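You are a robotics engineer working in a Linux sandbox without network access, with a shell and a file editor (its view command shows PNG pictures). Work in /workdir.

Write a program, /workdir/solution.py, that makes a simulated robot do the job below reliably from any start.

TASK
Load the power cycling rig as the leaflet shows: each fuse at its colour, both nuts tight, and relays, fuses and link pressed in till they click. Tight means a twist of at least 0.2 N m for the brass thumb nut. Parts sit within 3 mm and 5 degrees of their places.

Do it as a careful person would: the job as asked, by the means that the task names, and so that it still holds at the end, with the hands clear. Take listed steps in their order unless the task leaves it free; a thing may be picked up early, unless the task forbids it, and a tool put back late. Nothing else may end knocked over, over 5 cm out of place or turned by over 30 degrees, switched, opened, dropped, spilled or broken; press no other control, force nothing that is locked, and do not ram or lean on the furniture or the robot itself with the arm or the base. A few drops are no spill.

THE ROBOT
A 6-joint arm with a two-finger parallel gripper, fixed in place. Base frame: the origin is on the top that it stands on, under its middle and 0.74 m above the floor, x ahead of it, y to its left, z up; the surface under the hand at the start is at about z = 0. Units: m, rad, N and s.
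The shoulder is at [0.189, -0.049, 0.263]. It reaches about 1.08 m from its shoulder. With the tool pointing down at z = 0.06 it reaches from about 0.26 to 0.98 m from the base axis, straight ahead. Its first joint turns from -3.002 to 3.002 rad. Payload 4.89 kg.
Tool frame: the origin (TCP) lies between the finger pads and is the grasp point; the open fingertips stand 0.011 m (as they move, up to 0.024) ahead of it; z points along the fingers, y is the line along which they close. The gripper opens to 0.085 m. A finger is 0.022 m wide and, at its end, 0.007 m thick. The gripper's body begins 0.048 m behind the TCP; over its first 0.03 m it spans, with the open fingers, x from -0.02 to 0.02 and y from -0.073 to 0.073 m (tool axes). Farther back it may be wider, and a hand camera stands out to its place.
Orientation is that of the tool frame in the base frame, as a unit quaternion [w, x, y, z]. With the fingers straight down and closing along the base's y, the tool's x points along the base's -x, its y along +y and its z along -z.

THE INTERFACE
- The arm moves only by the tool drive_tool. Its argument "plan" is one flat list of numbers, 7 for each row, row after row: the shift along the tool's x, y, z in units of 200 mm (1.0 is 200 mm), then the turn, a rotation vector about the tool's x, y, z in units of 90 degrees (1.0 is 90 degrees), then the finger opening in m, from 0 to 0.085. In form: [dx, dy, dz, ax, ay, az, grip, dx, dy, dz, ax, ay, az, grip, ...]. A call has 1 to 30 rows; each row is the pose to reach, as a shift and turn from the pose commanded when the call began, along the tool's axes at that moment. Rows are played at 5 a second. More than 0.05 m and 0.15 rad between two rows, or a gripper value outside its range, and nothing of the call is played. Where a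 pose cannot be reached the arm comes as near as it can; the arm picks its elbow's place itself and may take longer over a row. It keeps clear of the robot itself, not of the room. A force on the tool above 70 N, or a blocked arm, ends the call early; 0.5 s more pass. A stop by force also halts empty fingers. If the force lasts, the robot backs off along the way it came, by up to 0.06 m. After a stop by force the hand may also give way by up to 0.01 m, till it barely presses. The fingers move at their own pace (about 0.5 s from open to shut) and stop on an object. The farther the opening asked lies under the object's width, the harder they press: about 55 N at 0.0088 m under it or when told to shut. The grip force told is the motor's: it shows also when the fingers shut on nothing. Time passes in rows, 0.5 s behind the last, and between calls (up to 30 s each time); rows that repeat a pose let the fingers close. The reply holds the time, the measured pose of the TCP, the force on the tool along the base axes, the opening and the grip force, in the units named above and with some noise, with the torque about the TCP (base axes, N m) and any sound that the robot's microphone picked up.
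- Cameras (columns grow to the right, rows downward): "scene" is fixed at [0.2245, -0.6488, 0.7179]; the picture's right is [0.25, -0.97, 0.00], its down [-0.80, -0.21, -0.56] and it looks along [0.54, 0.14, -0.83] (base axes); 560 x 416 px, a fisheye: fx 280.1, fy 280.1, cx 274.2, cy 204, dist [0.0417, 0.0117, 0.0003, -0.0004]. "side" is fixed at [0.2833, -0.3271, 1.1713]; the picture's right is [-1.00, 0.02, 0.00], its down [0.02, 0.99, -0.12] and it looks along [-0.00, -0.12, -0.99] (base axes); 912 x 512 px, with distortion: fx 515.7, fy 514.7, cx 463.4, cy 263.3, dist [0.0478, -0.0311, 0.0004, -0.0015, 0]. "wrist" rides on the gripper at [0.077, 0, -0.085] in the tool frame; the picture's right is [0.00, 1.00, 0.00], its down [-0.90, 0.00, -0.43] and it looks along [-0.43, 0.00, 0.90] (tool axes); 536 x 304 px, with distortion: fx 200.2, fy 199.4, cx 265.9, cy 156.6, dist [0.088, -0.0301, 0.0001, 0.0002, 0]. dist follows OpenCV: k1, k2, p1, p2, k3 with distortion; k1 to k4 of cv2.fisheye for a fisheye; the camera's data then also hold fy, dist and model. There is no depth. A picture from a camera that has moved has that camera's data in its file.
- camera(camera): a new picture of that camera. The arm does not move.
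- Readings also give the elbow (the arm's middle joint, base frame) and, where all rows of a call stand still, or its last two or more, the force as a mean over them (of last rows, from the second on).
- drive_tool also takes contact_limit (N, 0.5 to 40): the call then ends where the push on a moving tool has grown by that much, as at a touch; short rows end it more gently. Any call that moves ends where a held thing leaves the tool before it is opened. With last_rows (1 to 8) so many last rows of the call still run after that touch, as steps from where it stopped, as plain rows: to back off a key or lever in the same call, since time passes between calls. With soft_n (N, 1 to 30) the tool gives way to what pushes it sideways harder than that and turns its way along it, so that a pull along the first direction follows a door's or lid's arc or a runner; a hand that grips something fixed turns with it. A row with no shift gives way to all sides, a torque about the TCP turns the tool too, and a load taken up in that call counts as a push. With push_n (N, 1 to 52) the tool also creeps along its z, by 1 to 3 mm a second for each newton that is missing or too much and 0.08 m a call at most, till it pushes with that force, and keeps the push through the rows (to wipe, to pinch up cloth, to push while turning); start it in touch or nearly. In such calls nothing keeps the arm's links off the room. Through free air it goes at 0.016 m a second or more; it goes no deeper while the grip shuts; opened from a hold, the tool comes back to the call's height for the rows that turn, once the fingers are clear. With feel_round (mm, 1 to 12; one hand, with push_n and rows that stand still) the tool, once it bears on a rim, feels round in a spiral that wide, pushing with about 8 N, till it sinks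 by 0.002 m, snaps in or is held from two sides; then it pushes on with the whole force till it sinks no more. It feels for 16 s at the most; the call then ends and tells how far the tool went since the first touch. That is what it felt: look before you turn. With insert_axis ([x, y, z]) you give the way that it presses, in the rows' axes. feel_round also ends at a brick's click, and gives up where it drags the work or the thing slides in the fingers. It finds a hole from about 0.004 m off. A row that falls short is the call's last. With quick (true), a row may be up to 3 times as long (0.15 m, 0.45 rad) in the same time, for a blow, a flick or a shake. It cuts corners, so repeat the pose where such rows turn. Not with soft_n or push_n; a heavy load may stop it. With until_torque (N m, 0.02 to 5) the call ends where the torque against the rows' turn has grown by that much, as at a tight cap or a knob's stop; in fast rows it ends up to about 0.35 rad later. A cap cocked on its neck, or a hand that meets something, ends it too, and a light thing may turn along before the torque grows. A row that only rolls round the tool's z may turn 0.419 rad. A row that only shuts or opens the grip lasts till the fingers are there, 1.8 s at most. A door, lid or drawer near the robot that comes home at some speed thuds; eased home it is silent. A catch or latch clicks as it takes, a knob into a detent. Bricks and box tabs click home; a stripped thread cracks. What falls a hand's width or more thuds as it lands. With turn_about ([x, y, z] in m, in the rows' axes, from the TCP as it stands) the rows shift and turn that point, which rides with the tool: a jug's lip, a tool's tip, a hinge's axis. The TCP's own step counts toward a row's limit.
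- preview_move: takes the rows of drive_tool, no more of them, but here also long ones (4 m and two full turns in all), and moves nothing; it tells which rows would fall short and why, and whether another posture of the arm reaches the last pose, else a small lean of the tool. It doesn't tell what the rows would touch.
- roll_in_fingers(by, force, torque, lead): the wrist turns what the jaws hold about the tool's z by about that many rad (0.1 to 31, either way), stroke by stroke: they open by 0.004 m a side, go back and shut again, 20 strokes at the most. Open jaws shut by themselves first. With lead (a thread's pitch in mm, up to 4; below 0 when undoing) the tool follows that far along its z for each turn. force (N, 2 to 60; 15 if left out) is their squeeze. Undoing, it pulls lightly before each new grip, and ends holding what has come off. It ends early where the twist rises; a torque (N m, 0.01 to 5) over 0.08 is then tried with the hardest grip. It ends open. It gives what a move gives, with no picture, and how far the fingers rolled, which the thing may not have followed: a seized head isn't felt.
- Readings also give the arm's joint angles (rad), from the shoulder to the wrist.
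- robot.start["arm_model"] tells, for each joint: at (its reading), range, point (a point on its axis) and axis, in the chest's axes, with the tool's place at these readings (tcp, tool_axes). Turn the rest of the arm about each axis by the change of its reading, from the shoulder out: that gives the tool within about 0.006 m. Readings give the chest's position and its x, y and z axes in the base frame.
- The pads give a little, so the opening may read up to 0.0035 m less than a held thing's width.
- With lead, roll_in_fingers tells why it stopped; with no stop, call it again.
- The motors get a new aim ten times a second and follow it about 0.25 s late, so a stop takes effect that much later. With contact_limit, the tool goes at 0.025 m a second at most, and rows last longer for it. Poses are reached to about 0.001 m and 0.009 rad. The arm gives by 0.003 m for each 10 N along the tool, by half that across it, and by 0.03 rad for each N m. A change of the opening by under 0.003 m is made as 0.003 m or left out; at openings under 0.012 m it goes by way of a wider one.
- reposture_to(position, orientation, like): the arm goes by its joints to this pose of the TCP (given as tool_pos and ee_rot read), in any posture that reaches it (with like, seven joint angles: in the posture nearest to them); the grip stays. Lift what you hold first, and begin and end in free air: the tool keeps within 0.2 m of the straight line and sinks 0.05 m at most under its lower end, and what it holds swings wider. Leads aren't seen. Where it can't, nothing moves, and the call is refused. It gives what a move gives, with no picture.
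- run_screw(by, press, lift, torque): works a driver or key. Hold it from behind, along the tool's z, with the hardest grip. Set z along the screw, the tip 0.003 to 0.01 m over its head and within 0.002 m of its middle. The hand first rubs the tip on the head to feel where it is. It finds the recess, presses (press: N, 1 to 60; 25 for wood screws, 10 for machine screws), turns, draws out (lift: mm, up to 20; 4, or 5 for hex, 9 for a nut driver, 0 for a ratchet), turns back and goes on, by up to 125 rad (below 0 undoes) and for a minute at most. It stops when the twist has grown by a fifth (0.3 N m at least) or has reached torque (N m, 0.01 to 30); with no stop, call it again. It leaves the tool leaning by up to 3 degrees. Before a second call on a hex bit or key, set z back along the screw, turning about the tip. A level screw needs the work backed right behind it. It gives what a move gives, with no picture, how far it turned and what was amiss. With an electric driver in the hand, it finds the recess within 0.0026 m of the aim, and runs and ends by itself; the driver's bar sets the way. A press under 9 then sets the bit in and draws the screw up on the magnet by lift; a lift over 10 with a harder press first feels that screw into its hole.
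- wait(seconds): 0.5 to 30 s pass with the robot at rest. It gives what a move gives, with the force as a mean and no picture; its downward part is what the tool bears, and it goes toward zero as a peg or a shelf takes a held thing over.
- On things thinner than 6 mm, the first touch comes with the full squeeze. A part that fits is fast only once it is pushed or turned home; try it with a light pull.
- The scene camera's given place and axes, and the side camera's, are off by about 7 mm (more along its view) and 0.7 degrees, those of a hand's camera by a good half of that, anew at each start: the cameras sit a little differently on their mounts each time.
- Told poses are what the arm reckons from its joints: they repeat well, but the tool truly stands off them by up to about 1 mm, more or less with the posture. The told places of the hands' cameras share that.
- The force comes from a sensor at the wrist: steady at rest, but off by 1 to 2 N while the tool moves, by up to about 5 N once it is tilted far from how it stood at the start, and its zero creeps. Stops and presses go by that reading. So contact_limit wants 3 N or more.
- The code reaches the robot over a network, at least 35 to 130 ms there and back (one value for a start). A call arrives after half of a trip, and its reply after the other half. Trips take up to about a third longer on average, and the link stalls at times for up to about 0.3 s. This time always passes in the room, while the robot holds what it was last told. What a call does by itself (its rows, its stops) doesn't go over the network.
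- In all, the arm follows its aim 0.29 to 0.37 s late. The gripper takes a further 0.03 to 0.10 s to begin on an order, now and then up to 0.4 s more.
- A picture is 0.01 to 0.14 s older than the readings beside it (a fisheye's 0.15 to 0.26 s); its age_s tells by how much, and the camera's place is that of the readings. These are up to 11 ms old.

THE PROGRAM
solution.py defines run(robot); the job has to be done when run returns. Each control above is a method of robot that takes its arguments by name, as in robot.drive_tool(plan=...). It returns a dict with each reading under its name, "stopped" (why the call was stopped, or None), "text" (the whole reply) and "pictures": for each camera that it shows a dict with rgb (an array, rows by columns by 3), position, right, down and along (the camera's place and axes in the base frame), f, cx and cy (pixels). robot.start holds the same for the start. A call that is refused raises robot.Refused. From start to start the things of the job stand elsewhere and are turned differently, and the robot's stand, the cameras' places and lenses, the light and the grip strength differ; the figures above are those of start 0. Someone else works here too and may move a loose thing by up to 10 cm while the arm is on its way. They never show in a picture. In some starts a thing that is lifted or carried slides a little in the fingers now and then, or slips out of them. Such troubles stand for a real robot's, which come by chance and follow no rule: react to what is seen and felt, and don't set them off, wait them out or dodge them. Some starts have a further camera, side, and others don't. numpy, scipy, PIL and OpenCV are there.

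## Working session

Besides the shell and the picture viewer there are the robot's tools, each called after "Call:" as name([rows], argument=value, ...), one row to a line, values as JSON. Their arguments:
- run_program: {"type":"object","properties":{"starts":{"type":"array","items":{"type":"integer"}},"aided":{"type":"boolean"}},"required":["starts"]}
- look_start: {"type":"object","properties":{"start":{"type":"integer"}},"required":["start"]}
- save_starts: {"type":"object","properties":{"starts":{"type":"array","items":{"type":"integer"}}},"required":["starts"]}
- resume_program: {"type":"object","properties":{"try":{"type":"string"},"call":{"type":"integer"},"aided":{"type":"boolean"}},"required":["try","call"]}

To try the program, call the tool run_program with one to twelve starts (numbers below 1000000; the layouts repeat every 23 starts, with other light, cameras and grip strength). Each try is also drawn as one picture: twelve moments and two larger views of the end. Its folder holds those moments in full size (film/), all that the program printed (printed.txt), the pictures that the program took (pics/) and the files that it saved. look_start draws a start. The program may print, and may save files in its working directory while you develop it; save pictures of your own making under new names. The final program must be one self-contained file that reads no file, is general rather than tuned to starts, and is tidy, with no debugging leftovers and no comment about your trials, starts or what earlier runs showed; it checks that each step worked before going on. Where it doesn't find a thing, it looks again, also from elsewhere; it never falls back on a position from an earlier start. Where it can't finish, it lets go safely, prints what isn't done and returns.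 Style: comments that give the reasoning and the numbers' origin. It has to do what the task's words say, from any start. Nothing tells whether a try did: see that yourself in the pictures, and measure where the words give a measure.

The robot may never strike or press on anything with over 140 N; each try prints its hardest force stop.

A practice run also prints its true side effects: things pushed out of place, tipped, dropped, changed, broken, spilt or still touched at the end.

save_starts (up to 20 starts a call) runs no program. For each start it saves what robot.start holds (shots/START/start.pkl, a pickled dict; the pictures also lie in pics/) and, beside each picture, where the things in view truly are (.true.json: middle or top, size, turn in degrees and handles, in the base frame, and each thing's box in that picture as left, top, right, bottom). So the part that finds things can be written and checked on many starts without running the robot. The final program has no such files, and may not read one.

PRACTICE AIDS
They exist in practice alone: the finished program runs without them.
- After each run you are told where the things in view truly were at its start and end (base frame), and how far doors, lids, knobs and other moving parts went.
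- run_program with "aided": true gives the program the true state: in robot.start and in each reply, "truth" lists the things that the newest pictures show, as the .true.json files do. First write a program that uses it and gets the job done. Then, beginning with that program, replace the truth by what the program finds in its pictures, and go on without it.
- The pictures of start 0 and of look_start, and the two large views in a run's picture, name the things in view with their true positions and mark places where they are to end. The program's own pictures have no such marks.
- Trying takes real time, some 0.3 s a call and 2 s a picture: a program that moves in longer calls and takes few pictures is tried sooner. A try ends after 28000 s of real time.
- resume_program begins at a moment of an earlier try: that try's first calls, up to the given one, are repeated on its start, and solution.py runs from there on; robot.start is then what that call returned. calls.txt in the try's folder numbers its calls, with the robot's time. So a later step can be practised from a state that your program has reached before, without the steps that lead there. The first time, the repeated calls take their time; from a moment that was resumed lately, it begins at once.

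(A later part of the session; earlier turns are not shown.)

```bash
cd /workdir; cat src/00_head.py src/05_solid.py src/10_model.py src/20_kin.py src/30_view.py
```

```text
"""Load the power cycling rig as its leaflet shows."""
import collections
import functools
import itertools

import cv2
import numpy as np
from scipy.optimize import least_squares
from scipy.spatial.transform import Rotation

MM = 0.001
DEG = np.pi / 180
UP = np.array([0.0, 0.0, 1.0])


# ---------------------------------------------------------------- poses (4 x 4)

def pose(position=(0, 0, 0), rotation=None):
    out = np.eye(4)
    out[:3, 3] = position
    if rotation is not None:
        out[:3, :3] = rotation
    return out


def turn(rotvec):
    return cv2.Rodrigues(np.asarray(rotvec, float))[0]


def rotvec_of(rotation):
    return Rotation.from_matrix(rotation).as_rotvec()


def yawed(angle):
    return turn(UP * angle)


def inverse(frame):
    return pose(-frame[:3, :3].T @ frame[:3, 3], frame[:3, :3].T)


def apply(frame, points):
    return np.asarray(points) @ frame[:3, :3].T + frame[:3, 3]


def shifted(frame, shift):
    """The frame moved by a shift given in the base axes."""
    return pose(frame[:3, 3] + shift, frame[:3, :3])


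def nudged(frame, step):
    """The frame moved by a shift and a rotation vector given in its own axes."""
    return frame @ pose(step[:3], turn(step[3:]))


def unit(vectors):
    return vectors / np.maximum(np.linalg.norm(vectors, axis=-1, keepdims=True), 1e-12)


def angle_between(a, b):
    return np.arccos(np.clip(np.sum(unit(a) * unit(b), axis=-1), -1, 1))


def swing(a, b):
    """Rotation vector of the shortest turn from direction a to direction b."""
    return unit(np.cross(a, b)) * angle_between(a, b)


def facing_down(yaw, pitch=0.0, roll=0.0):
    """Tool axes with the camera's side towards `yaw`; a positive pitch raises the camera."""
    return yawed(yaw) @ np.diag([1.0, -1.0, -1.0]) @ turn([0, pitch, 0]) @ turn([roll, 0, 0])
# ---------------------------------------------------------------- solids

def block(size, centre=(0, 0, 0)):
    """Low and high corner (m) of a box given in millimetres."""
    return (np.array(centre) + np.outer([-0.5, 0.5], size)) * MM


def corners_of(box):
    return np.array(list(itertools.product(*np.transpose(box))))


def separation(offsets, axes, own, other):
    """Gaps between pairs of boxes, by separating axes. The second box's offset and axes are in the first's frame."""
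    spans = np.abs(axes)
    gaps = [np.abs(offsets) - own - np.einsum("nij,nj->ni", spans, other),
            np.abs(np.einsum("ni,nij->nj", offsets, axes)) - other - np.einsum("ni,nij->nj", own, spans)]
    for i, a, b in ((0, 1, 2), (1, 2, 0), (2, 0, 1)):
        gap = (np.abs(offsets[:, b, None] * axes[:, a] - offsets[:, a, None] * axes[:, b])
               - own[:, a, None] * spans[:, b] - own[:, b, None] * spans[:, a]
               - other[:, [1, 2, 0]] * spans[:, i, [2, 0, 1]] - other[:, [2, 0, 1]] * spans[:, i, [1, 2, 0]])
        sine = np.sqrt(np.maximum(1 - axes[:, i] ** 2, 1e-6))
        gaps.append(np.where(sine > 0.05, gap / sine, -1))  # parallel edges give no axis
    return np.max(gaps, (0, 2), initial=-1)


class Solids:
    """A set of turned boxes, made from (frame, boxes in that frame) pairs."""

    def __init__(self, groups=()):
        self.groups = list(groups)
        rows = [(apply(frame, np.mean(box, 0)), frame[:3, :3], (box[1] - box[0]) / 2)
                for frame, boxes in self.groups for box in boxes]
        self.centres, self.axes, self.halves = (np.array([row[k] for row in rows], np.float32).reshape(shape)
                                                for k, shape in enumerate([(-1, 3), (-1, 3, 3), (-1, 3)]))

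    def near(self, point, radius):
        """Only the boxes within a radius of a point."""
        keep = self.gaps(np.reshape(point, (1, 3)))[0] < radius
        out = Solids()
        out.centres, out.axes, out.halves = self.centres[keep], self.axes[keep], self.halves[keep]
        return out

    def local(self, points):
        turned = np.asarray(points, np.float32) @ self.axes.transpose(1, 0, 2).reshape(3, -1)
        return turned.reshape(len(points), len(self.axes), 3) - np.einsum("bi,bij->bj", self.centres, self.axes)

    def gaps(self, points):
        """Signed distance of each point from each box."""
        x, y, z = np.moveaxis(np.abs(self.local(points)) - self.halves, -1, 0)
        outside = np.sqrt(np.maximum(x, 0) ** 2 + np.maximum(y, 0) ** 2 + np.maximum(z, 0) ** 2)
        return outside + np.minimum(np.maximum(np.maximum(x, y), z), 0)

    def distance(self, points):
        return self.gaps(points.reshape(-1, 3)).min(1, initial=1.0).reshape(points.shape[:-1])

    def clearance(self, frames, boxes, cap):
        """For boxes placed at each of the frames, their least gap to these solids; gaps over `cap` read as `cap`."""
        boxes = np.asarray(boxes, np.float32)
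        halves = (boxes[:, 1] - boxes[:, 0]) / 2
        centres = np.einsum("fij,bj->fbi", frames[:, :3, :3], boxes.mean(1)) + frames[:, None, :3, 3]
        rough = self.gaps(centres.reshape(-1, 3)).reshape(len(frames), len(boxes), len(self.axes))
        frame, box, solid = np.nonzero(rough < np.linalg.norm(halves, axis=1)[:, None] + cap)
        turned = self.axes[solid].transpose(0, 2, 1)
        gaps = separation(np.einsum("nij,nj->ni", turned, centres[frame, box] - self.centres[solid]),
                          turned @ frames[frame, :3, :3], self.halves[solid], halves[box])
        out = np.full(len(frames), float(cap))
        np.minimum.at(out, frame, gaps)
        return out

    def hide(self, points, eye):
        """Which points have a box between them and the eye."""
        start = self.local(points + unit(eye - points) * 0.4 * MM)
        way = self.local(eye[None]) - start
        way[way == 0] = 1e-9
        halves = np.copysign(self.halves - 0.05 * MM, way)
        enter, leave = ((-halves - start) / way).max(-1), ((halves - start) / way).min(-1)
        return ((enter < leave) & (leave > 0) & (enter < 1)).any(1)


def spread_over(low, high, pitch):
    """Middles of the cells, about `pitch` long, that fill an interval."""
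    count = max(1, int(round((high - low) / pitch)))
    return low + (np.arange(count) + 0.5) * (high - low) / count


def box_faces(box, pitch):
    """Rows of point, normal and area over a box's faces."""
    for axis, side in itertools.product(range(3), (0, 1)):
        lines = [[box[side][k]] if k == axis else spread_over(box[0][k], box[1][k], pitch) for k in range(3)]
        points = list(itertools.product(*lines))
        for point in points:
            yield (*point, *np.eye(3)[axis] * (2 * side - 1), np.prod(np.delete(box[1] - box[0], axis)) / len(points))


def box_edges(box, pitch):
    """Rows of point, direction and the two faces' normals along a box's edges."""
    for axis, first, second in itertools.product(range(3), (0, 1), (0, 1)):
        a, b = (axis + 1) % 3, (axis + 2) % 3
        if box[1][axis] - box[0][axis] > 3 * MM:
            for along in spread_over(box[0][axis] + 0.5 * MM, box[1][axis] - 0.5 * MM, pitch):
                point = np.roll([along, box[first][a], box[second][b]], axis)
                yield (*point, *np.eye(3)[axis], *np.eye(3)[a] * (2 * first - 1), *np.eye(3)[b] * (2 * second - 1))


def ring_edges(centre, radius, up):
    """The same rows for the rim of a round face that looks up (1) or down (-1)."""
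    for angle in spread_over(0, 2 * np.pi, min(2 * MM / radius, 0.3)):
        out = np.array([np.cos(angle), np.sin(angle), 0])
        yield (*(centre + radius * out), *np.cross(UP, out), *UP * up, *out * (radius > 5 * MM))


def disc_faces(radius, height, pitch):
    """Rows of point, normal and area over a disc with a small hole."""
    for ring in spread_over(3.5 * MM, radius, pitch / 1.5).tolist() + [radius]:
        angles = spread_over(0, 2 * np.pi, pitch / ring)
        for angle, side in itertools.product(angles, (-1, 1)):
            out = np.array([np.cos(angle), np.sin(angle), 0])
            arc = 2 * np.pi * ring / len(angles)
            if ring < radius:
                yield (*(ring * out + UP * side * height / 2), *UP * side, arc * pitch / 1.5)
            else:
                yield (*(ring * out + UP * side * height / 4), *out, arc * height / 2)
# ---------------------------------------------------------------- the hand

PAD_HALF_WIDTH, PAD_LENGTH, FULL_OPENING = 0.011, 0.0375, 0.085


def fingertip(opening):
    """How far the fingertips stand ahead of the TCP: 11 mm open, 24 mm shut, on the links' arc."""
    return np.sqrt(0.0575 ** 2 - (opening / 2 - 0.0057) ** 2) - 0.033


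def hand_boxes(opening):
    """Low and high corners of the fingers' links and the palm in the tool frame, the two pads first."""
    inner, tip = opening / 2 / MM, fingertip(opening) / MM
    side = [((-11, inner, tip - 37.5), (11, inner + 7, tip)),
            ((-8, inner + 7, tip - 44), (8, inner + 13, tip - 6)),
            ((-14, inner, tip - 56), (14, inner + 15, tip - 38)),
            ((-14, inner + 15, tip - 58), (14, inner + 34, tip - 44)),
            ((-20, min(inner, 20), -70), (20, inner + 20, tip - 48)),
            ((-14, inner + 20, -90), (14, inner / 3 + 62, tip - 56))]
    boxes = [np.sort(np.array(box) * [1, sign, 1], 0) for box in side for sign in (1, -1)]
    return np.array(boxes + [((-20, -32, -70), (20, 32, -48))]) * MM


# Behind the palm: the gripper's body, the box on its back, the camera with its arm, and the wrist.
BACK_OF_HAND = np.array([((-38, -38, -150), (38, 38, -70)), ((-60, -19, -125), (-35, 19, -85)),
                         ((63, -16, -120), (103, 16, -80)), ((35, -16, -150), (90, 16, -115)),
                         ((-45, -45, -300), (45, 45, -150))]) * MM


# ---------------------------------------------------------------- the rig and its mat

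# All measured in the hand camera's pictures. The rig frame lies on the table under the board's middle,
# x towards the fuses, y along the channels. The mat's frame is the rig's as first seen.
BOARD_TOP, MAT_TOP = 0.0316, 0.008
CHANNELS = np.array([-84, -28, 28, 84])  # mm
POCKET_X, RELAY_X, FUSE_X, STUD_Y = -46, 6, 50, 126  # mm
HOLDER_YS = (178, 234, 290, 346)  # mm
VIAS = np.array([(x, y + side, 31.6) for y in CHANNELS for side in (-22, 22) for x in range(-18, 37, 6)]) * MM
COLOUR_DOTS = np.array([(68, y - 12, 31.6) for y in CHANNELS]) * MM

BOARD = [block((154, 274, 23.6), (0, 0, 19.8))]
POCKETS = ([block((27, 41, 4), (POCKET_X, y, 33.6)) for y in CHANNELS]
           + [block((34, 3.5, 23), (POCKET_X, y + end, 43.2)) for y in CHANNELS for end in (-22.25, 22.25)]
           + [block((3.5, 10.5, 23), (POCKET_X + side, y + end, 43.2))
              for y in CHANNELS for end in (-18.75, 18.75) for side in (-15.25, 15.25)])
STUDS = [block((6, 6, 61), (POCKET_X, y, 62.1)) for y in (-STUD_Y, STUD_Y)]
SOCKETS = ([block((19, 25, 8), (RELAY_X, y, 35.6)) for y in CHANNELS]
           + [block((11, 34, 12), (FUSE_X, y, 37.6)) for y in CHANNELS] + [block((35, 17, 8), (30, 124, 35.6))])
HOLDERS = ([block((19, 25, 9), (100, y, 12.5)) for y in HOLDER_YS]
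           + [block((9.5, 34, 13), (155.6, y, 14.5)) for y in HOLDER_YS]
           + [block((35, 17, 10), (173.3, 0, 13))] + [block((30, 9, 8), (120, y, 12)) for y in (-84, 84)])
GROUND = [block((3000, 3000, 100), (0, 0, -50)), block((316, 760, 58), (36, 0, -21))]  # table and mat
# The leaflet leans back behind the mat; this slab is steeper, wider and nearer than it stands.
LEAFLET_FOOT = pose([-0.132, 0, 0], turn([0, -25 * DEG, 0]))
LEAFLET = [block((100, 600, 300), (-50, 0, 150))]
ROBOT_STAND = [block((300, 400, 75), (-5, 0, 37.5))]  # in the base frame
# As high as a loose part can stand. The hand travels above it, so a part that was moved unseen isn't struck.
BLANKET = [block((3000, 3000, 88))]
# ---------------------------------------------------------------- the arm's reach

# Read off robot.start["arm_model"]: a UR5e, elbow up, as it stands at the start.
SHOULDER = np.array([0.06, 0.0, 0.263])
UPPER_ARM, FOREARM, WRIST_SIDE, WRIST_LINK, WRIST_TO_TCP = 0.425, 0.392, 0.134, 0.100, 0.2421
# The model's ranges; the elbow and the second wrist joint also stay off their singular postures.
JOINT_LOW = np.array([-2.96, -1.65, 0.20, -1.15, 0.25, -3.05])
JOINT_HIGH = np.array([2.96, 1.95, 2.86, 4.76, 2.89, 3.05])


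def joints(tools):
    """Joint angles for tool poses (..., 4, 4), and the wrist's two joint centres."""
    x, y, z, tcp = (tools[..., :3, k] for k in range(4))
    wrist = tcp - WRIST_TO_TCP * z
    w = wrist - SHOULDER
    radius = np.maximum(np.hypot(w[..., 0], w[..., 1]), WRIST_SIDE)
    pan = np.arctan2(w[..., 1], w[..., 0]) - np.arcsin(WRIST_SIDE / radius)
    out = np.stack([np.cos(pan), np.sin(pan), 0 * pan], -1)
    side = np.cross(UP, out)
    link = unit(np.cross(z, side))
    reach, height = np.sum((w - WRIST_LINK * link) * out, -1), (w - WRIST_LINK * link)[..., 2]
    elbow = np.arccos(np.clip((reach ** 2 + height ** 2 - UPPER_ARM ** 2 - FOREARM ** 2)
                              / (2 * UPPER_ARM * FOREARM), -1, 1))
    lift = np.arctan2(reach, height) - np.arctan2(FOREARM * np.sin(elbow), UPPER_ARM + FOREARM * np.cos(elbow))
    bend = lift + elbow + np.arctan2(link[..., 2], np.sum(link * out, -1))
    roll = np.arctan2(np.sum(y * link, -1), -np.sum(x * link, -1))
    angles = np.stack([pan, lift, elbow, bend, angle_between(z, side), roll], -1)
    return angles, np.stack([wrist, wrist - WRIST_LINK * link], -2)


def joint_room(tools):
    """How far (rad) the nearest joint is from its end; below 0 the pose is out of reach."""
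    angles = joints(tools)[0]
    return np.minimum(angles - JOINT_LOW, JOINT_HIGH - angles).min(-1)


def about_base(angle):
    """A turn about the first joint's axis."""
    return pose(SHOULDER, yawed(angle)) @ pose(-SHOULDER)


def rows_between(start, goal, step=0.045, turn_step=0.14, arc=False):
    """Poses after `start` up to `goal`, on a straight line or an arc about the base.

    The hand rolls the way round that the last joint allows."""
    first, last = (joints(tool)[0][0] * arc for tool in (start, goal))
    start, goal = about_base(-first) @ start, about_base(-last) @ goal
    tilt = swing(start[:3, 2], goal[:3, 2])
    shortest = rotvec_of((turn(tilt) @ start[:3, :3]).T @ goal[:3, :3])[2]
    shift = goal[:3, 3] - start[:3, 3]
    length = np.linalg.norm(shift) + abs(last - first) * max(np.hypot(*start[:2, 3]), np.hypot(*goal[:2, 3]))
    for roll in (shortest, shortest - np.copysign(2 * np.pi, shortest)):
        angle = np.hypot(np.linalg.norm(tilt), roll) + abs(last - first)
        count = int(np.ceil(max(length / step, angle / turn_step, 1)))
        rows = np.array([about_base(first + (last - first) * s)
                         @ pose(start[:3, 3] + shift * s, turn(tilt * s) @ start[:3, :3] @ yawed(roll * s))
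                         for s in np.arange(count + 1) / count])
        if np.abs(np.diff(joints(rows)[0][:, 5])).max() < np.pi:
            break
    return rows[1:]
# ---------------------------------------------------------------- pictures

# The hand camera's usual place in the tool frame (columns: right, down, along), for choosing where to look from.
CAMERA = pose([0.077, 0, -0.0841], turn([0, -25.5 * DEG, 0]) @ yawed(90 * DEG))
SIGHT_AHEAD = 9 * DEG  # the picture's upper edge looks 12 degrees outwards from the tool's z; this leaves a margin
FAINT_EDGE = 0.35  # step per pixel in `View.tones`, a few times the pictures' grain


def sample(image, pixels):
    """Bilinear values of an image at pixels (..., 2); 0 outside it."""
    flat = pixels.reshape(-1, 2).astype(np.float32)
    padded = np.resize(flat, (len(flat) // 512 + 1, 512, 2))  # remap limits a map's width and height
    values = cv2.remap(image, padded, None, cv2.INTER_LINEAR)
    return values.reshape((-1,) + image.shape[2:])[:len(flat)].reshape(pixels.shape[:-1] + image.shape[2:])


def axes_of(picture):
    return Rotation.from_matrix(np.column_stack([picture[k] for k in ("right", "down", "along")])).as_matrix()


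class Camera:
    """The hand camera's told place in the tool frame, and what is learnt about it during a run."""

    def __init__(self, picture, tool):
        self.told = inverse(tool) @ pose(picture["position"], axes_of(picture))
        self.mount_error = np.zeros(6)
        self.white = None

    @property
    def mount(self):
        return nudged(self.told, self.mount_error)


class View:
    """One picture of the hand camera, undistorted."""

    def __init__(self, camera, picture, tool_position, opening):
        self.camera, self.opening, self.maps, self.stack = camera, opening, {}, (None, None)
        self.lens = np.array([[picture["f"], 0, picture["cx"]], [0, picture.get("fy", picture["f"]), picture["cy"]],
                              [0, 0, 1]])
        rgb = np.asarray(picture["rgb"], np.float32)
        maps = cv2.initUndistortRectifyMap(self.lens, np.asarray(picture.get("dist", np.zeros(5)), float), None,
                                           self.lens, rgb.shape[1::-1], cv2.CV_32FC1)
        self.rgb = np.clip(cv2.remap(rgb, *maps, cv2.INTER_CUBIC), 0, 255)
        self.tones = cv2.GaussianBlur(np.sqrt(self.rgb + 8), (0, 0), 0.5)  # evens out edges in light and shade
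        self.inside = cv2.erode(cv2.remap(np.ones(rgb.shape[:2], np.uint8), *maps, cv2.INTER_NEAREST),
                                np.ones((5, 5)), borderValue=0)
        # The picture's axes are told with more digits than the tool's.
        self.tool = pose(tool_position, axes_of(picture) @ camera.told[:3, :3].T)
        self.free = self.inside * (1 - self.outline_of(self.tool, hand_boxes(opening), 7))

    @property
    def frame(self):
        return self.tool @ self.camera.mount

    def stacked(self, paints):
        """The maps of some paints, one under the other, with the free pixels as a second channel."""
        if self.stack[0] != paints:
            layers = [np.dstack([self.maps[paint], self.free]) for paint in paints]
            self.stack = (paints, np.vstack(layers).astype(np.float32))
        return self.stack[1]

    def project(self, points, frame=None):
        local = apply(inverse(self.frame if frame is None else frame), points) @ self.lens.T
        return local[..., :2] / np.maximum(local[..., 2:], 0.005)

    def outline_of(self, frame, boxes, grow):
        """Mask of the pixels that boxes (low and high corners in `frame`) cover."""
        mask = np.zeros(self.inside.shape, np.uint8)
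        for box in boxes:
            corners = self.project(apply(frame, corners_of(box)))
            cv2.fillConvexPoly(mask, cv2.convexHull(np.clip(corners, -5000, 5000).round().astype(np.int32)), 1)
        return cv2.dilate(mask, np.ones((grow, grow)))
```

```bash
cd /workdir; cat src/40_rig.py src/45_paint.py src/50_fit.py
```

```text
# ---------------------------------------------------------------- finding the rig

def plane_grid(frame, xs, ys, height):
    x, y = np.meshgrid(xs, ys, indexing="ij")
    return apply(frame, np.stack([x, y, np.full_like(x, height)], -1))


def find_board(view):
    """The rig's rough pose from a wide view: a green slab with a tan strip of pockets. None if not seen."""
    cell = 0.003
    span = np.arange(-200, 201) * cell
    under = pose(view.frame[:3, 3] * [1, 1, 0])
    pixels = view.project(plane_grid(under, span, span, BOARD_TOP))
    red, green, blue = np.moveaxis(sample(view.rgb, pixels) + 1, -1, 0)
    # Both count from a faint tint on, since the lamps' glare pales a third of the board.
    is_green = np.clip(np.minimum((green - red) / 0.25, (green - blue) / 0.12) / green, 0, 1)
    is_tan = np.clip(np.minimum((red - green) / 0.08, (red - blue) / 0.3) / red, 0, 1)
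    seen = (np.dstack([2 * is_green - 1, is_tan]) * sample(view.free, pixels)[..., None]).astype(np.float32)
    best = (0, None)
    for yaw in np.arange(0, 360, 3) * DEG:
        x, y, _ = np.moveaxis(plane_grid(pose(rotation=yawed(-yaw)), span[140:261], span[140:261], 0), -1, 0)
        board = (np.abs(x) < 0.077) & (np.abs(y) < 0.137)
        pockets = (np.abs(x - POCKET_X * MM) < 0.018) & (np.abs(y) < 0.112)
        border = (np.abs(x) < 0.092) & (np.abs(y) < 0.152)
        pattern = np.dstack([2.0 * (board & ~pockets) - border, 2.0 * pockets - board]).astype(np.float32)
        _, score, _, (column, row) = cv2.minMaxLoc(cv2.matchTemplate(seen, pattern, cv2.TM_CCORR) / border.sum())
        if score > best[0]:
            best = (score, under @ pose([span[row + 60], span[column + 60], 0], yawed(yaw)))
    return best[1] if best[0] > 0.3 else None


def spots(view):
    """Pixels of small bright yellow spots, as the board's vias are."""
    level = view.rgb[..., 0] + 0.5 * view.rgb[..., 1]
    peak = cv2.GaussianBlur(level, (0, 0), 0.9) - cv2.GaussianBlur(level, (0, 0), 2.2)
    ground = cv2.medianBlur(view.rgb.astype(np.uint8), 7).astype(np.float32)
    rows, columns = np.nonzero((peak == cv2.dilate(peak, np.ones((3, 3)))) & (peak > 6) & (view.free > 0)
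                               & (ground[..., 1] > 1.2 * ground[..., 0])
                               & (view.rgb[..., 0] - ground[..., 0] > 1.2 * (view.rgb[..., 2] - ground[..., 2])))

    def vertex(before, after):
        return (after - before) / (2 * (2 * peak[rows, columns] - before - after) + 1e-6)
    return np.column_stack([columns + vertex(peak[rows, columns - 1], peak[rows, columns + 1]),
                            rows + vertex(peak[rows - 1, columns], peak[rows + 1, columns])])


def voted_pairs(view, found, rig, scales=(1.0,), likely=1.0):
    """(via, pixel) pairs while the rig or the camera may be a centimetre off: the shift, turn and scale with most votes.

    Shifts count for less the farther they go, noticeably so from `likely` on."""
    rays = np.column_stack([found, np.ones(len(found))]) @ np.linalg.inv(view.lens).T
    seen_from = inverse(rig) @ view.frame
    rays = rays @ seen_from[:3, :3].T
    flat = (seen_from[:3, 3] + rays * (BOARD_TOP - seen_from[2, 3]) / rays[:, 2:]) @ [1, 1j, 0]
    vias, edges = VIAS @ [1, 1j, 0], np.arange(-20, 21) * MM
    shifts = edges[:-1, None] + 1j * edges[:-1] + (0.5 + 0.5j) * MM
    best = (-1, None)
    for scale, angle in itertools.product(scales, np.arange(-4, 4.1, 0.8) * DEG):
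        gaps = flat[None] * scale * np.exp(1j * angle) - vias[:, None]
        near = gaps[np.abs(gaps) < 0.03]
        votes = cv2.GaussianBlur(np.histogram2d(near.real, near.imag, [edges, edges])[0], (0, 0), 0.8)
        votes *= np.exp(-np.abs(shifts / likely) ** 2)
        if votes.max() > best[0]:
            best = (votes.max(), np.abs(gaps - shifts.flat[votes.argmax()]))
    via, spot = np.nonzero(best[1] < 1.8 * MM)
    return VIAS[via], found[spot]


def near_pairs(view, found, rig, within):
    """(via, pixel) pairs that lie within so many pixels of each other."""
    via, spot = np.nonzero(np.linalg.norm(view.project(apply(rig, VIAS))[:, None] - found[None], axis=-1) < within)
    return VIAS[via], found[spot]


def level_step(rig, step):
    return nudged(rig, np.r_[step[:3], 0, 0, step[3]])


def solve_mount(camera, views, pairs, rig):
    """Fits the rig's place and the camera's mount error to the pairs; sets the latter, returns the former."""
    # Told spreads of the mount, and a millimetre for the height of the table.
    spread = np.r_[[5 * MM] * 3, [0.5 * DEG] * 3, 1, 1, 1 * MM, 1]

    def misfit(values):
        camera.mount_error = values[:6]
        moved = level_step(pose(rig[:3, 3] * [1, 1, 0], rig[:3, :3]), values[6:])
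        gaps = [(view.project(apply(moved, vias)) - pixels).ravel() for view, (vias, pixels) in zip(views, pairs)]
        return np.concatenate(gaps + [values / spread])
    values = least_squares(misfit, np.zeros(10), x_scale=MM, loss="soft_l1", f_scale=1.0).x
    camera.mount_error = values[:6]
    return level_step(pose(rig[:3, 3] * [1, 1, 0], rig[:3, :3]), values[6:])


def calibrate(camera, views, rig):
    """The rig's exact pose, and the camera's mount, from views taken all round it. None if the vias don't fit."""
    found = [spots(view) for view in views]
    first = [voted_pairs(view, pixels, rig, np.arange(0.92, 1.085, 0.01)) for view, pixels in zip(views, found)]
    # One view may be paired a whole via's pitch off, so each is left out in turn, and then the neighbouring
    # pitches are tried for all together. The fit that explains most spots wins.
    best = (0, rig, np.zeros(6))
    for left_out in range(len(views)):
        kept = [k for k in range(len(views)) if k != left_out]
        rough = solve_mount(camera, [views[k] for k in kept], [first[k] for k in kept], rig)
        mount = camera.mount_error
        for pitches in (0, -1, 1):
            camera.mount_error, fitted = mount, level_step(rough, [pitches * 6 * MM, 0, 0, 0])
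            for within in (2.5, 1.2):
                pairs = [near_pairs(view, pixels, fitted, within) for view, pixels in zip(views, found)]
                fitted = solve_mount(camera, views, pairs, fitted)
            counts = [len(vias) for vias, _ in pairs]
            if sum(counts) > best[0] and sorted(counts)[-3] >= 20:
                best = (sum(counts), fitted, camera.mount_error)
    camera.mount_error = best[2]
    return best[1] if best[0] else None


def refine_mount(camera, views, rig):
    """More views tell the rig's turn from the camera's roll, and the camera's shift from its tilt."""
    found = [spots(view) for view in views]
    for within in (2.5, 1.5):
        rig = solve_mount(camera, views, [near_pairs(view, pixels, rig, within) for view, pixels in zip(views, found)],
                          rig)
    return rig


def follow_rig(view, rig):
    """The rig's pose as one view has it, if it is still about there; None if too few vias show."""
    found = spots(view)
    vias, pixels = voted_pairs(view, found, rig, likely=0.025)
    for within in (2.0, 1.5, None):
        if len(vias) < 12:
            return None

        def misfit(step):
            # With few rows of vias in view, the turn is kept near to what it was.
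            return np.r_[(view.project(apply(level_step(rig, np.insert(step, 2, 0)), vias)) - pixels).ravel(),
                         step[2] / DEG]
        moved = level_step(rig, np.insert(least_squares(misfit, np.zeros(3), x_scale=MM, loss="soft_l1").x, 2, 0))
        if within:
            vias, pixels = near_pairs(view, found, moved, within)
    return moved
# ---------------------------------------------------------------- telling paints apart

# Hue (middle and half width, degrees), then ranges of saturation and brightness, with the mat taken as white.
# Measured on the parts. Copper is "orange" and brass "yellow"; against the cream mat, white looks faintly blue.
PAINTS = {"orange": (22, 12, 0.20, 2, 0.3, 9), "yellow": (49, 13, 0.25, 2, 0.3, 9), "red": (357, 12, 0.22, 2, 0.2, 9),
          "green": (137, 22, 0.25, 2, 0.2, 9), "purple": (272, 20, 0.22, 2, 0.2, 9), "blue": (220, 10, 0.48, 2, 0.15, 9),
          "pink": (335, 22, 0.13, 0.36, 0.3, 9),
          "white": (215, 50, 0.05, 0.21, 0.4, 9), "black": (0, 999, -1, 0.45, -1, 0.37),
          "mat": (0, 999, -1, 0.06, 0.62, 1.07), "table": (203, 8, 0.28, 0.50, 0.45, 9)}
CLIPPED = 250  # a channel over this has lost its hue


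def mat_colour(views, mat):
    """The mat's colour in the pictures: the middle of its lighter half, beside the board."""
    points = plane_grid(mat, np.arange(-110, 190, 6) * MM, np.r_[-370:-170:6, 170:370:6] * MM, MAT_TOP).reshape(-1, 3)
    colours = np.concatenate([sample(view.rgb, view.project(points))[sample(view.free, view.project(points)) > 0]
                              for view in views])
    colours = colours[colours.max(1) < CLIPPED]
    return np.median(colours[colours.sum(1) > np.median(colours.sum(1))], 0)


def within(values, low, high, soft):
    return np.clip(np.minimum(values - low, high - values) / soft + 0.5, 0, 1)


def paint_shares(rgb, white):
    """For each paint, how surely (0 to 1) each pixel has it."""
    relative = (rgb / white).astype(np.float32)
    relative[..., 2] *= 1 + 0.035 * within(relative[..., 1], -1, 0.9, 0.2)  # the mat's shade is that much warmer
    hue, saturation, brightness = np.moveaxis(cv2.cvtColor(relative, cv2.COLOR_RGB2HSV), -1, 0)
    shares = {name: within((hue - middle + 180) % 360 - 180, -half, half, 6)
              * within(saturation, pale, deep, 0.03 + 0.3 * max(pale, 0)) * within(brightness, dark, light, 0.15)
              for name, (middle, half, pale, deep, dark, light) in PAINTS.items()}
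    # An overexposed spot may be the mat as well as something white.
    burnt = within(rgb[..., 0], CLIPPED, 999, 6) * (saturation < 0.2)
    shares["mat"] *= (1 - burnt) * within(relative[..., 2] - relative[..., 0], -1, 0.025 * brightness, 0.03)
    shares["white"] += burnt * (0.4 - shares["white"])
    return shares


def paint_maps(view, mat, rig):
    """For each paint, what each pixel says for a part's face of that paint showing there: from 1 down to -1.

    Bare mat or table speaks against it. Glare hardly does, nor anything else, which may stand in front."""
    shares = paint_shares(cv2.GaussianBlur(view.rgb, (0, 0), 0.7), view.camera.white)
    holders, board = view.outline_of(mat, HOLDERS, 3), view.outline_of(rig, BOARD + POCKETS + STUDS, 3)
    dull = view.rgb[..., 0] < 0.85 * view.camera.white[0]
    # The holders and the rig have paints of their own that would pass for a part's.
    shares["white"] *= 1 - np.maximum(holders * dull, board)
    shares["black"] *= 1 - np.maximum(holders, board)
    shares["mat"] *= 1 - holders
    for paint in ("green", "yellow"):
        shares[paint] *= 1 - board
    bare = np.maximum(shares["mat"], shares["table"])
    return {paint: (cv2.GaussianBlur(1.2 * shares[paint] - 0.2 - 0.8 * bare, (0, 0), 1.0) * view.free).astype(np.float16)
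            for paint in PAINTS if paint not in ("mat", "table")}


def dot_colours(views, rig):
    """The colour of each channel's dot: the order of the fuses' colours that suits the views best."""
    colours = np.array([sample(view.rgb, view.project(apply(rig, COLOUR_DOTS))) for view in views])
    shares = paint_shares(colours + 1, views[0].camera.white)
    return max(itertools.permutations(FUSES),
               key=lambda order: sum(shares[colour][:, k].sum() for k, colour in enumerate(order)))
# ---------------------------------------------------------------- fitting a part's model to pictures

def edge_pulls(edges, own, frame, view, blockers, reach):
    """Looks across each visible model edge for the picture's nearest edge, up to `reach` pixels away.

    Returns how far off it lies (px), how sure that is (0 to 1), and how the model edge moves across
    the picture with a small step of `frame`."""
    eye = apply(inverse(frame), view.frame[:3, 3])
    sight = eye - edges[:, :3]
    facing = np.maximum(np.sum(sight * edges[:, 6:9], 1), np.sum(sight * edges[:, 9:12], 1)) > 0
    edges = edges[facing]
    edges = edges[~own.hide(edges[:, :3], eye) & ~blockers.hide(apply(frame, edges[:, :3]), view.frame[:3, 3])]
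    to_camera = inverse(view.frame) @ frame
    seen = apply(to_camera, edges[:, :3]) @ view.lens.T
    pixels = seen[:, :2] / np.maximum(seen[:, 2:], 0.005)
    keep = sample(view.free, pixels) > 0
    edges, seen, pixels = edges[keep], seen[keep], pixels[keep]
    by_point = (view.lens[:2] - pixels[:, :, None] * view.lens[2]) / seen[:, 2:, None] @ to_camera[:3, :3]
    along = unit(np.einsum("nij,nj->ni", by_point, edges[:, 3:6]))
    across = along[:, ::-1] * [1, -1]
    moves = np.einsum("ni,nij->nj", across, by_point)

    offsets = np.arange(-reach - 1, reach + 1.1, 0.5)
    lines = pixels[:, None] + offsets[:, None] * across[:, None]
    colours = sum(sample(view.tones, lines + k * along[:, None]) for k in (-1, 0, 1)) / 3
    contrast = np.linalg.norm(colours[:, 2:] - colours[:, :-2], axis=-1)
    before, middle, after = contrast[:, :-2], contrast[:, 1:-1], contrast[:, 2:]
    offsets = offsets[2:-2]
    # A faint edge where it is expected counts for more than a strong one farther off.
    sure = middle ** 2 / (middle ** 2 + FAINT_EDGE ** 2) * (middle >= np.maximum(before, after))
    best = np.arange(len(edges)), (sure * np.exp(-(offsets / reach) ** 2)).argmax(1)
    peak = (after - before)[best] / np.maximum(2 * (2 * middle - before - after)[best], 1e-6)
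    return offsets[best[1]] + 0.5 * np.clip(peak, -1, 1), sure[best], np.hstack([moves, np.cross(edges[:, :3], moves)])


def fit_edges(kind, frame, views, blockers, spread=(4 * MM,) * 3 + (0.3,) * 3, reaches=(3, 2, 2, 1.5, 1.5)):
    """Moves a part's pose onto the edges in the views. Also returns the share of its edges that then have one.

    `spread` is how far it may be off along and about its own axes."""
    start, firmness = frame, np.diag(1 / np.square(spread))
    for reach in reaches:
        off, sure, moves = (np.concatenate(column) for column in
                            zip(*[edge_pulls(kind.edges, kind.core, frame, view, blockers, reach) for view in views]))
        # Neighbouring points on an edge err together, so each counts as good to a pixel only.
        weights = sure / (1 + (off / (0.35 * reach)) ** 2) ** 2
        moved = inverse(start) @ frame
        frame = nudged(frame, np.linalg.solve(moves.T @ (moves * weights[:, None]) + firmness, moves.T @ (weights * off)
                                              - firmness @ np.r_[moved[:3, 3], rotvec_of(moved[:3, :3])]))
    return frame, np.sum(sure * np.exp(-(off / 0.7) ** 2)) / max(len(off), 20)


def paint_scores(kind, frames, views):
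    """For each pose, the area (m2) that shows the kind's paints less that which doesn't, and the area in view."""
    points = np.c_[kind.points, np.ones(len(kind.points))].T.astype(np.float32)
    sums = np.zeros((len(frames), 2))
    for view in views:
        in_camera = inverse(view.frame) @ frames
        eyes = -np.einsum("nji,nj->ni", in_camera[:, :3, :3], in_camera[:, :3, 3])
        x, y, depth = np.moveaxis((view.lens @ in_camera[:, :3]).astype(np.float32) @ points, 1, 0)
        height, depth = len(view.free), np.maximum(depth, 0.005)
        rows = np.clip(y / depth, 0, height - 1) + (height * kind.paint).astype(np.float32)
        values = cv2.remap(view.stacked(kind.paints), x / depth, rows, cv2.INTER_LINEAR)
        sums += np.einsum("ns,nsc->nc", kind.shown[(eyes @ SIGHTS.T).argmax(1)], values)
    return sums.T / len(views)


def resting(kind, spot, rotation):
    """The pose of a part that rests on a spot, turned so."""
    return pose(spot - UP * (kind.corners @ rotation.T)[:, 2].min(), rotation)


def distinct(frames, apart):
    """The frames less those that are like an earlier one, or like it turned half round."""
    alike = ((np.linalg.norm(frames[:, None, :3, 3] - frames[None, :, :3, 3], axis=-1) < apart)
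             & (frames[:, :3, 2] @ frames[:, :3, 2].T > 0.96) & (np.abs(frames[:, :3, 0] @ frames[:, :3, 0].T) > 0.96))
    return frames[~np.tril(alike, -1).any(1)]


def breed(kind, chains, worth, sizes, tilt, random):
    """Improves poses by keeping the best of random steps that shrink; level ones, or with `tilt` any."""
    brood, stride = 12, np.maximum(kind.size / 8, 3 * MM)
    for size in sizes:
        young = np.repeat(chains, brood, 0)
        scale = size * (np.arange(len(young))[:, None] % brood > 0)  # each brood keeps its parent
        young[:, :3, 3] += np.einsum("nij,nj->ni", young[:, :3, :3], random.normal(0, scale * stride)) * [1, 1, tilt]
        turns = random.normal(0, scale * np.array([tilt, tilt, 1]) * 9 * MM / kind.size.max())
        young[:, :3, :3] = Rotation.from_rotvec(turns).as_matrix() @ young[:, :3, :3]
        values = worth(young).reshape(len(chains), brood)
        best = young.reshape(-1, brood, 4, 4)[np.arange(len(chains)), values.argmax(1)]
        chains = distinct(best[np.argsort(-values.max(1))], 1.4 * stride.max())[:max(8, len(chains) - 1)]
    return chains


def search_pose(kind, spot, views, ground, random):
    """Likely poses of a part near a spot on the ground: some that lie flat, as most do, and some that needn't."""
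    def worth(frames):
        corners = np.einsum("nij,cj->nci", frames[:, :3, :3], kind.corners) + frames[:, None, :3, 3]
        lowest = ground.distance(corners).min(1)
        # Sinking into the ground costs more than hovering, since it may lie on something.
        return paint_scores(kind, frames, views)[0] + 0.01 * np.minimum(lowest + MM, 0) - 0.002 * np.abs(lowest)

    chains = []
    for lying in LYING:
        frames = np.array([resting(kind, spot, yawed(yaw) @ lying) for yaw in np.arange(0, 360, 2.25) * DEG])
        offsets = random.normal(0, np.maximum(kind.size / 6, 4 * MM), (len(frames), 3))
        frames[:, :3, 3] += np.einsum("nij,nj->ni", frames[:, :3, :3], offsets) * [1, 1, 0]
        chains += [quarter[worth(quarter).argmax()] for quarter in np.split(frames, 4)]
    flat = breed(kind, np.array(chains), worth, np.geomspace(1, 0.2, 12), False, random)
    return [*flat[:5], *breed(kind, flat, worth, np.geomspace(1, 0.1, 40), True, random)[:5]]


def fitted_part(kind, frame, views, blockers, **how):
    """A part fitted to the views from a rough pose, with the merit of that fit."""
    frame, edge_share = fit_edges(kind, frame, views, blockers, **how)
    score, area = paint_scores(kind, frame[None], views)[:, 0]
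    return Part(kind, frame, edge_share + 0.5 * score / max(area, 1e-4))


def best_of(parts, views):
    """Of several fits of one part, the likeliest: sound, accounting for most of its paint, and upright if in doubt."""
    kind, frames = parts[0].kind, np.array([part.frame for part in parts])
    painted = paint_scores(kind, frames, views)[0]
    upright = (frames[:, 2, 2] > 0.85) * (len(kind.paints) == 1)
    return parts[np.argmax([part.merit for part in parts] + 0.5 * painted / max(painted.max(), 1e-4) + 0.1 * upright)]


def best_fit(kind, frames, views, blockers):
    """The best fit from some rough poses. Edges along a part, or evenly spaced, don't draw it lengthways, so that is tried."""
    best = best_of([fitted_part(kind, frame, views, blockers) for frame in frames], views)
    if best.merit < 0.45:
        return best
    slides = [x for x in (-15, -12, -9, -6, -3, 3, 6, 9, 12, 15) if abs(x) * MM < kind.size[0] / 6]
    return best_of([best] + [fitted_part(kind, best.frame @ pose([x * MM, 0, 0]), views, blockers) for x in slides], views)


def spots_of(paint, views, grid, count):
    """The points of a grid on the ground, at most `count`, above which the views agree on most of a paint."""
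    levels = grid + UP * np.reshape([0.010, 0.026], (2, 1, 1, 1))
    sums = sum(sample(view.stacked([paint]), view.project(levels)) for view in views)
    share = np.maximum(sums[..., 0] / (sums[..., 1] + 1), 0).max(0)
    share = cv2.GaussianBlur(share, (0, 0), 1.3) - 0.7 * cv2.GaussianBlur(share, (0, 0), 6)  # wide glare is no part
    peaks = (share == cv2.dilate(share, np.ones((7, 7)))) & (share > 0.03) & (sums[0, ..., 1] > 1.5)
    return grid[peaks][np.argsort(-share[peaks])[:count]]


def views_of_spot(views, spot, count=6):
    """The nearest views that show a spot."""
    ring = spot + 0.012 * SIGHTS[::40]
    showing = [view for view in views if sample(view.free, view.project(ring)).mean() > 0.6]
    return sorted(showing, key=lambda view: np.linalg.norm(view.frame[:3, 3] - spot))[:count]


def held_part(part, view):
    """Where a part is in the fingers now (frames in the tool's). The pads leave it free to slide and turn between them."""
    hand = Solids([(view.tool, hand_boxes(part.kind.size @ np.abs(part.frame[1, :3])))])
    closing = np.abs(part.frame[1, :3])
    spread = np.r_[np.where(closing > 0.9, 0.4 * MM, 1.0 * MM), np.where(closing > 0.9, 2 * DEG, 0.5 * DEG)]
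    fits = []
    for x, z, angle in itertools.product((0, -3, 3, -6, 6), (0, -3, 3, 6), (0, -8, 8)):
        slid = pose(part.frame[:3, 3] + [x * MM, 0, z * MM], turn([0, angle * DEG, 0]) @ part.frame[:3, :3])
        frame, share = fit_edges(part.kind, view.tool @ slid, [view], hand, spread)
        fits.append((share - 0.015 * np.linalg.norm([x, z, angle / 2]), share, inverse(view.tool) @ frame))
    _, share, frame = max(fits, key=lambda fit: fit[0])
    return Part(part.kind, frame, share)
```

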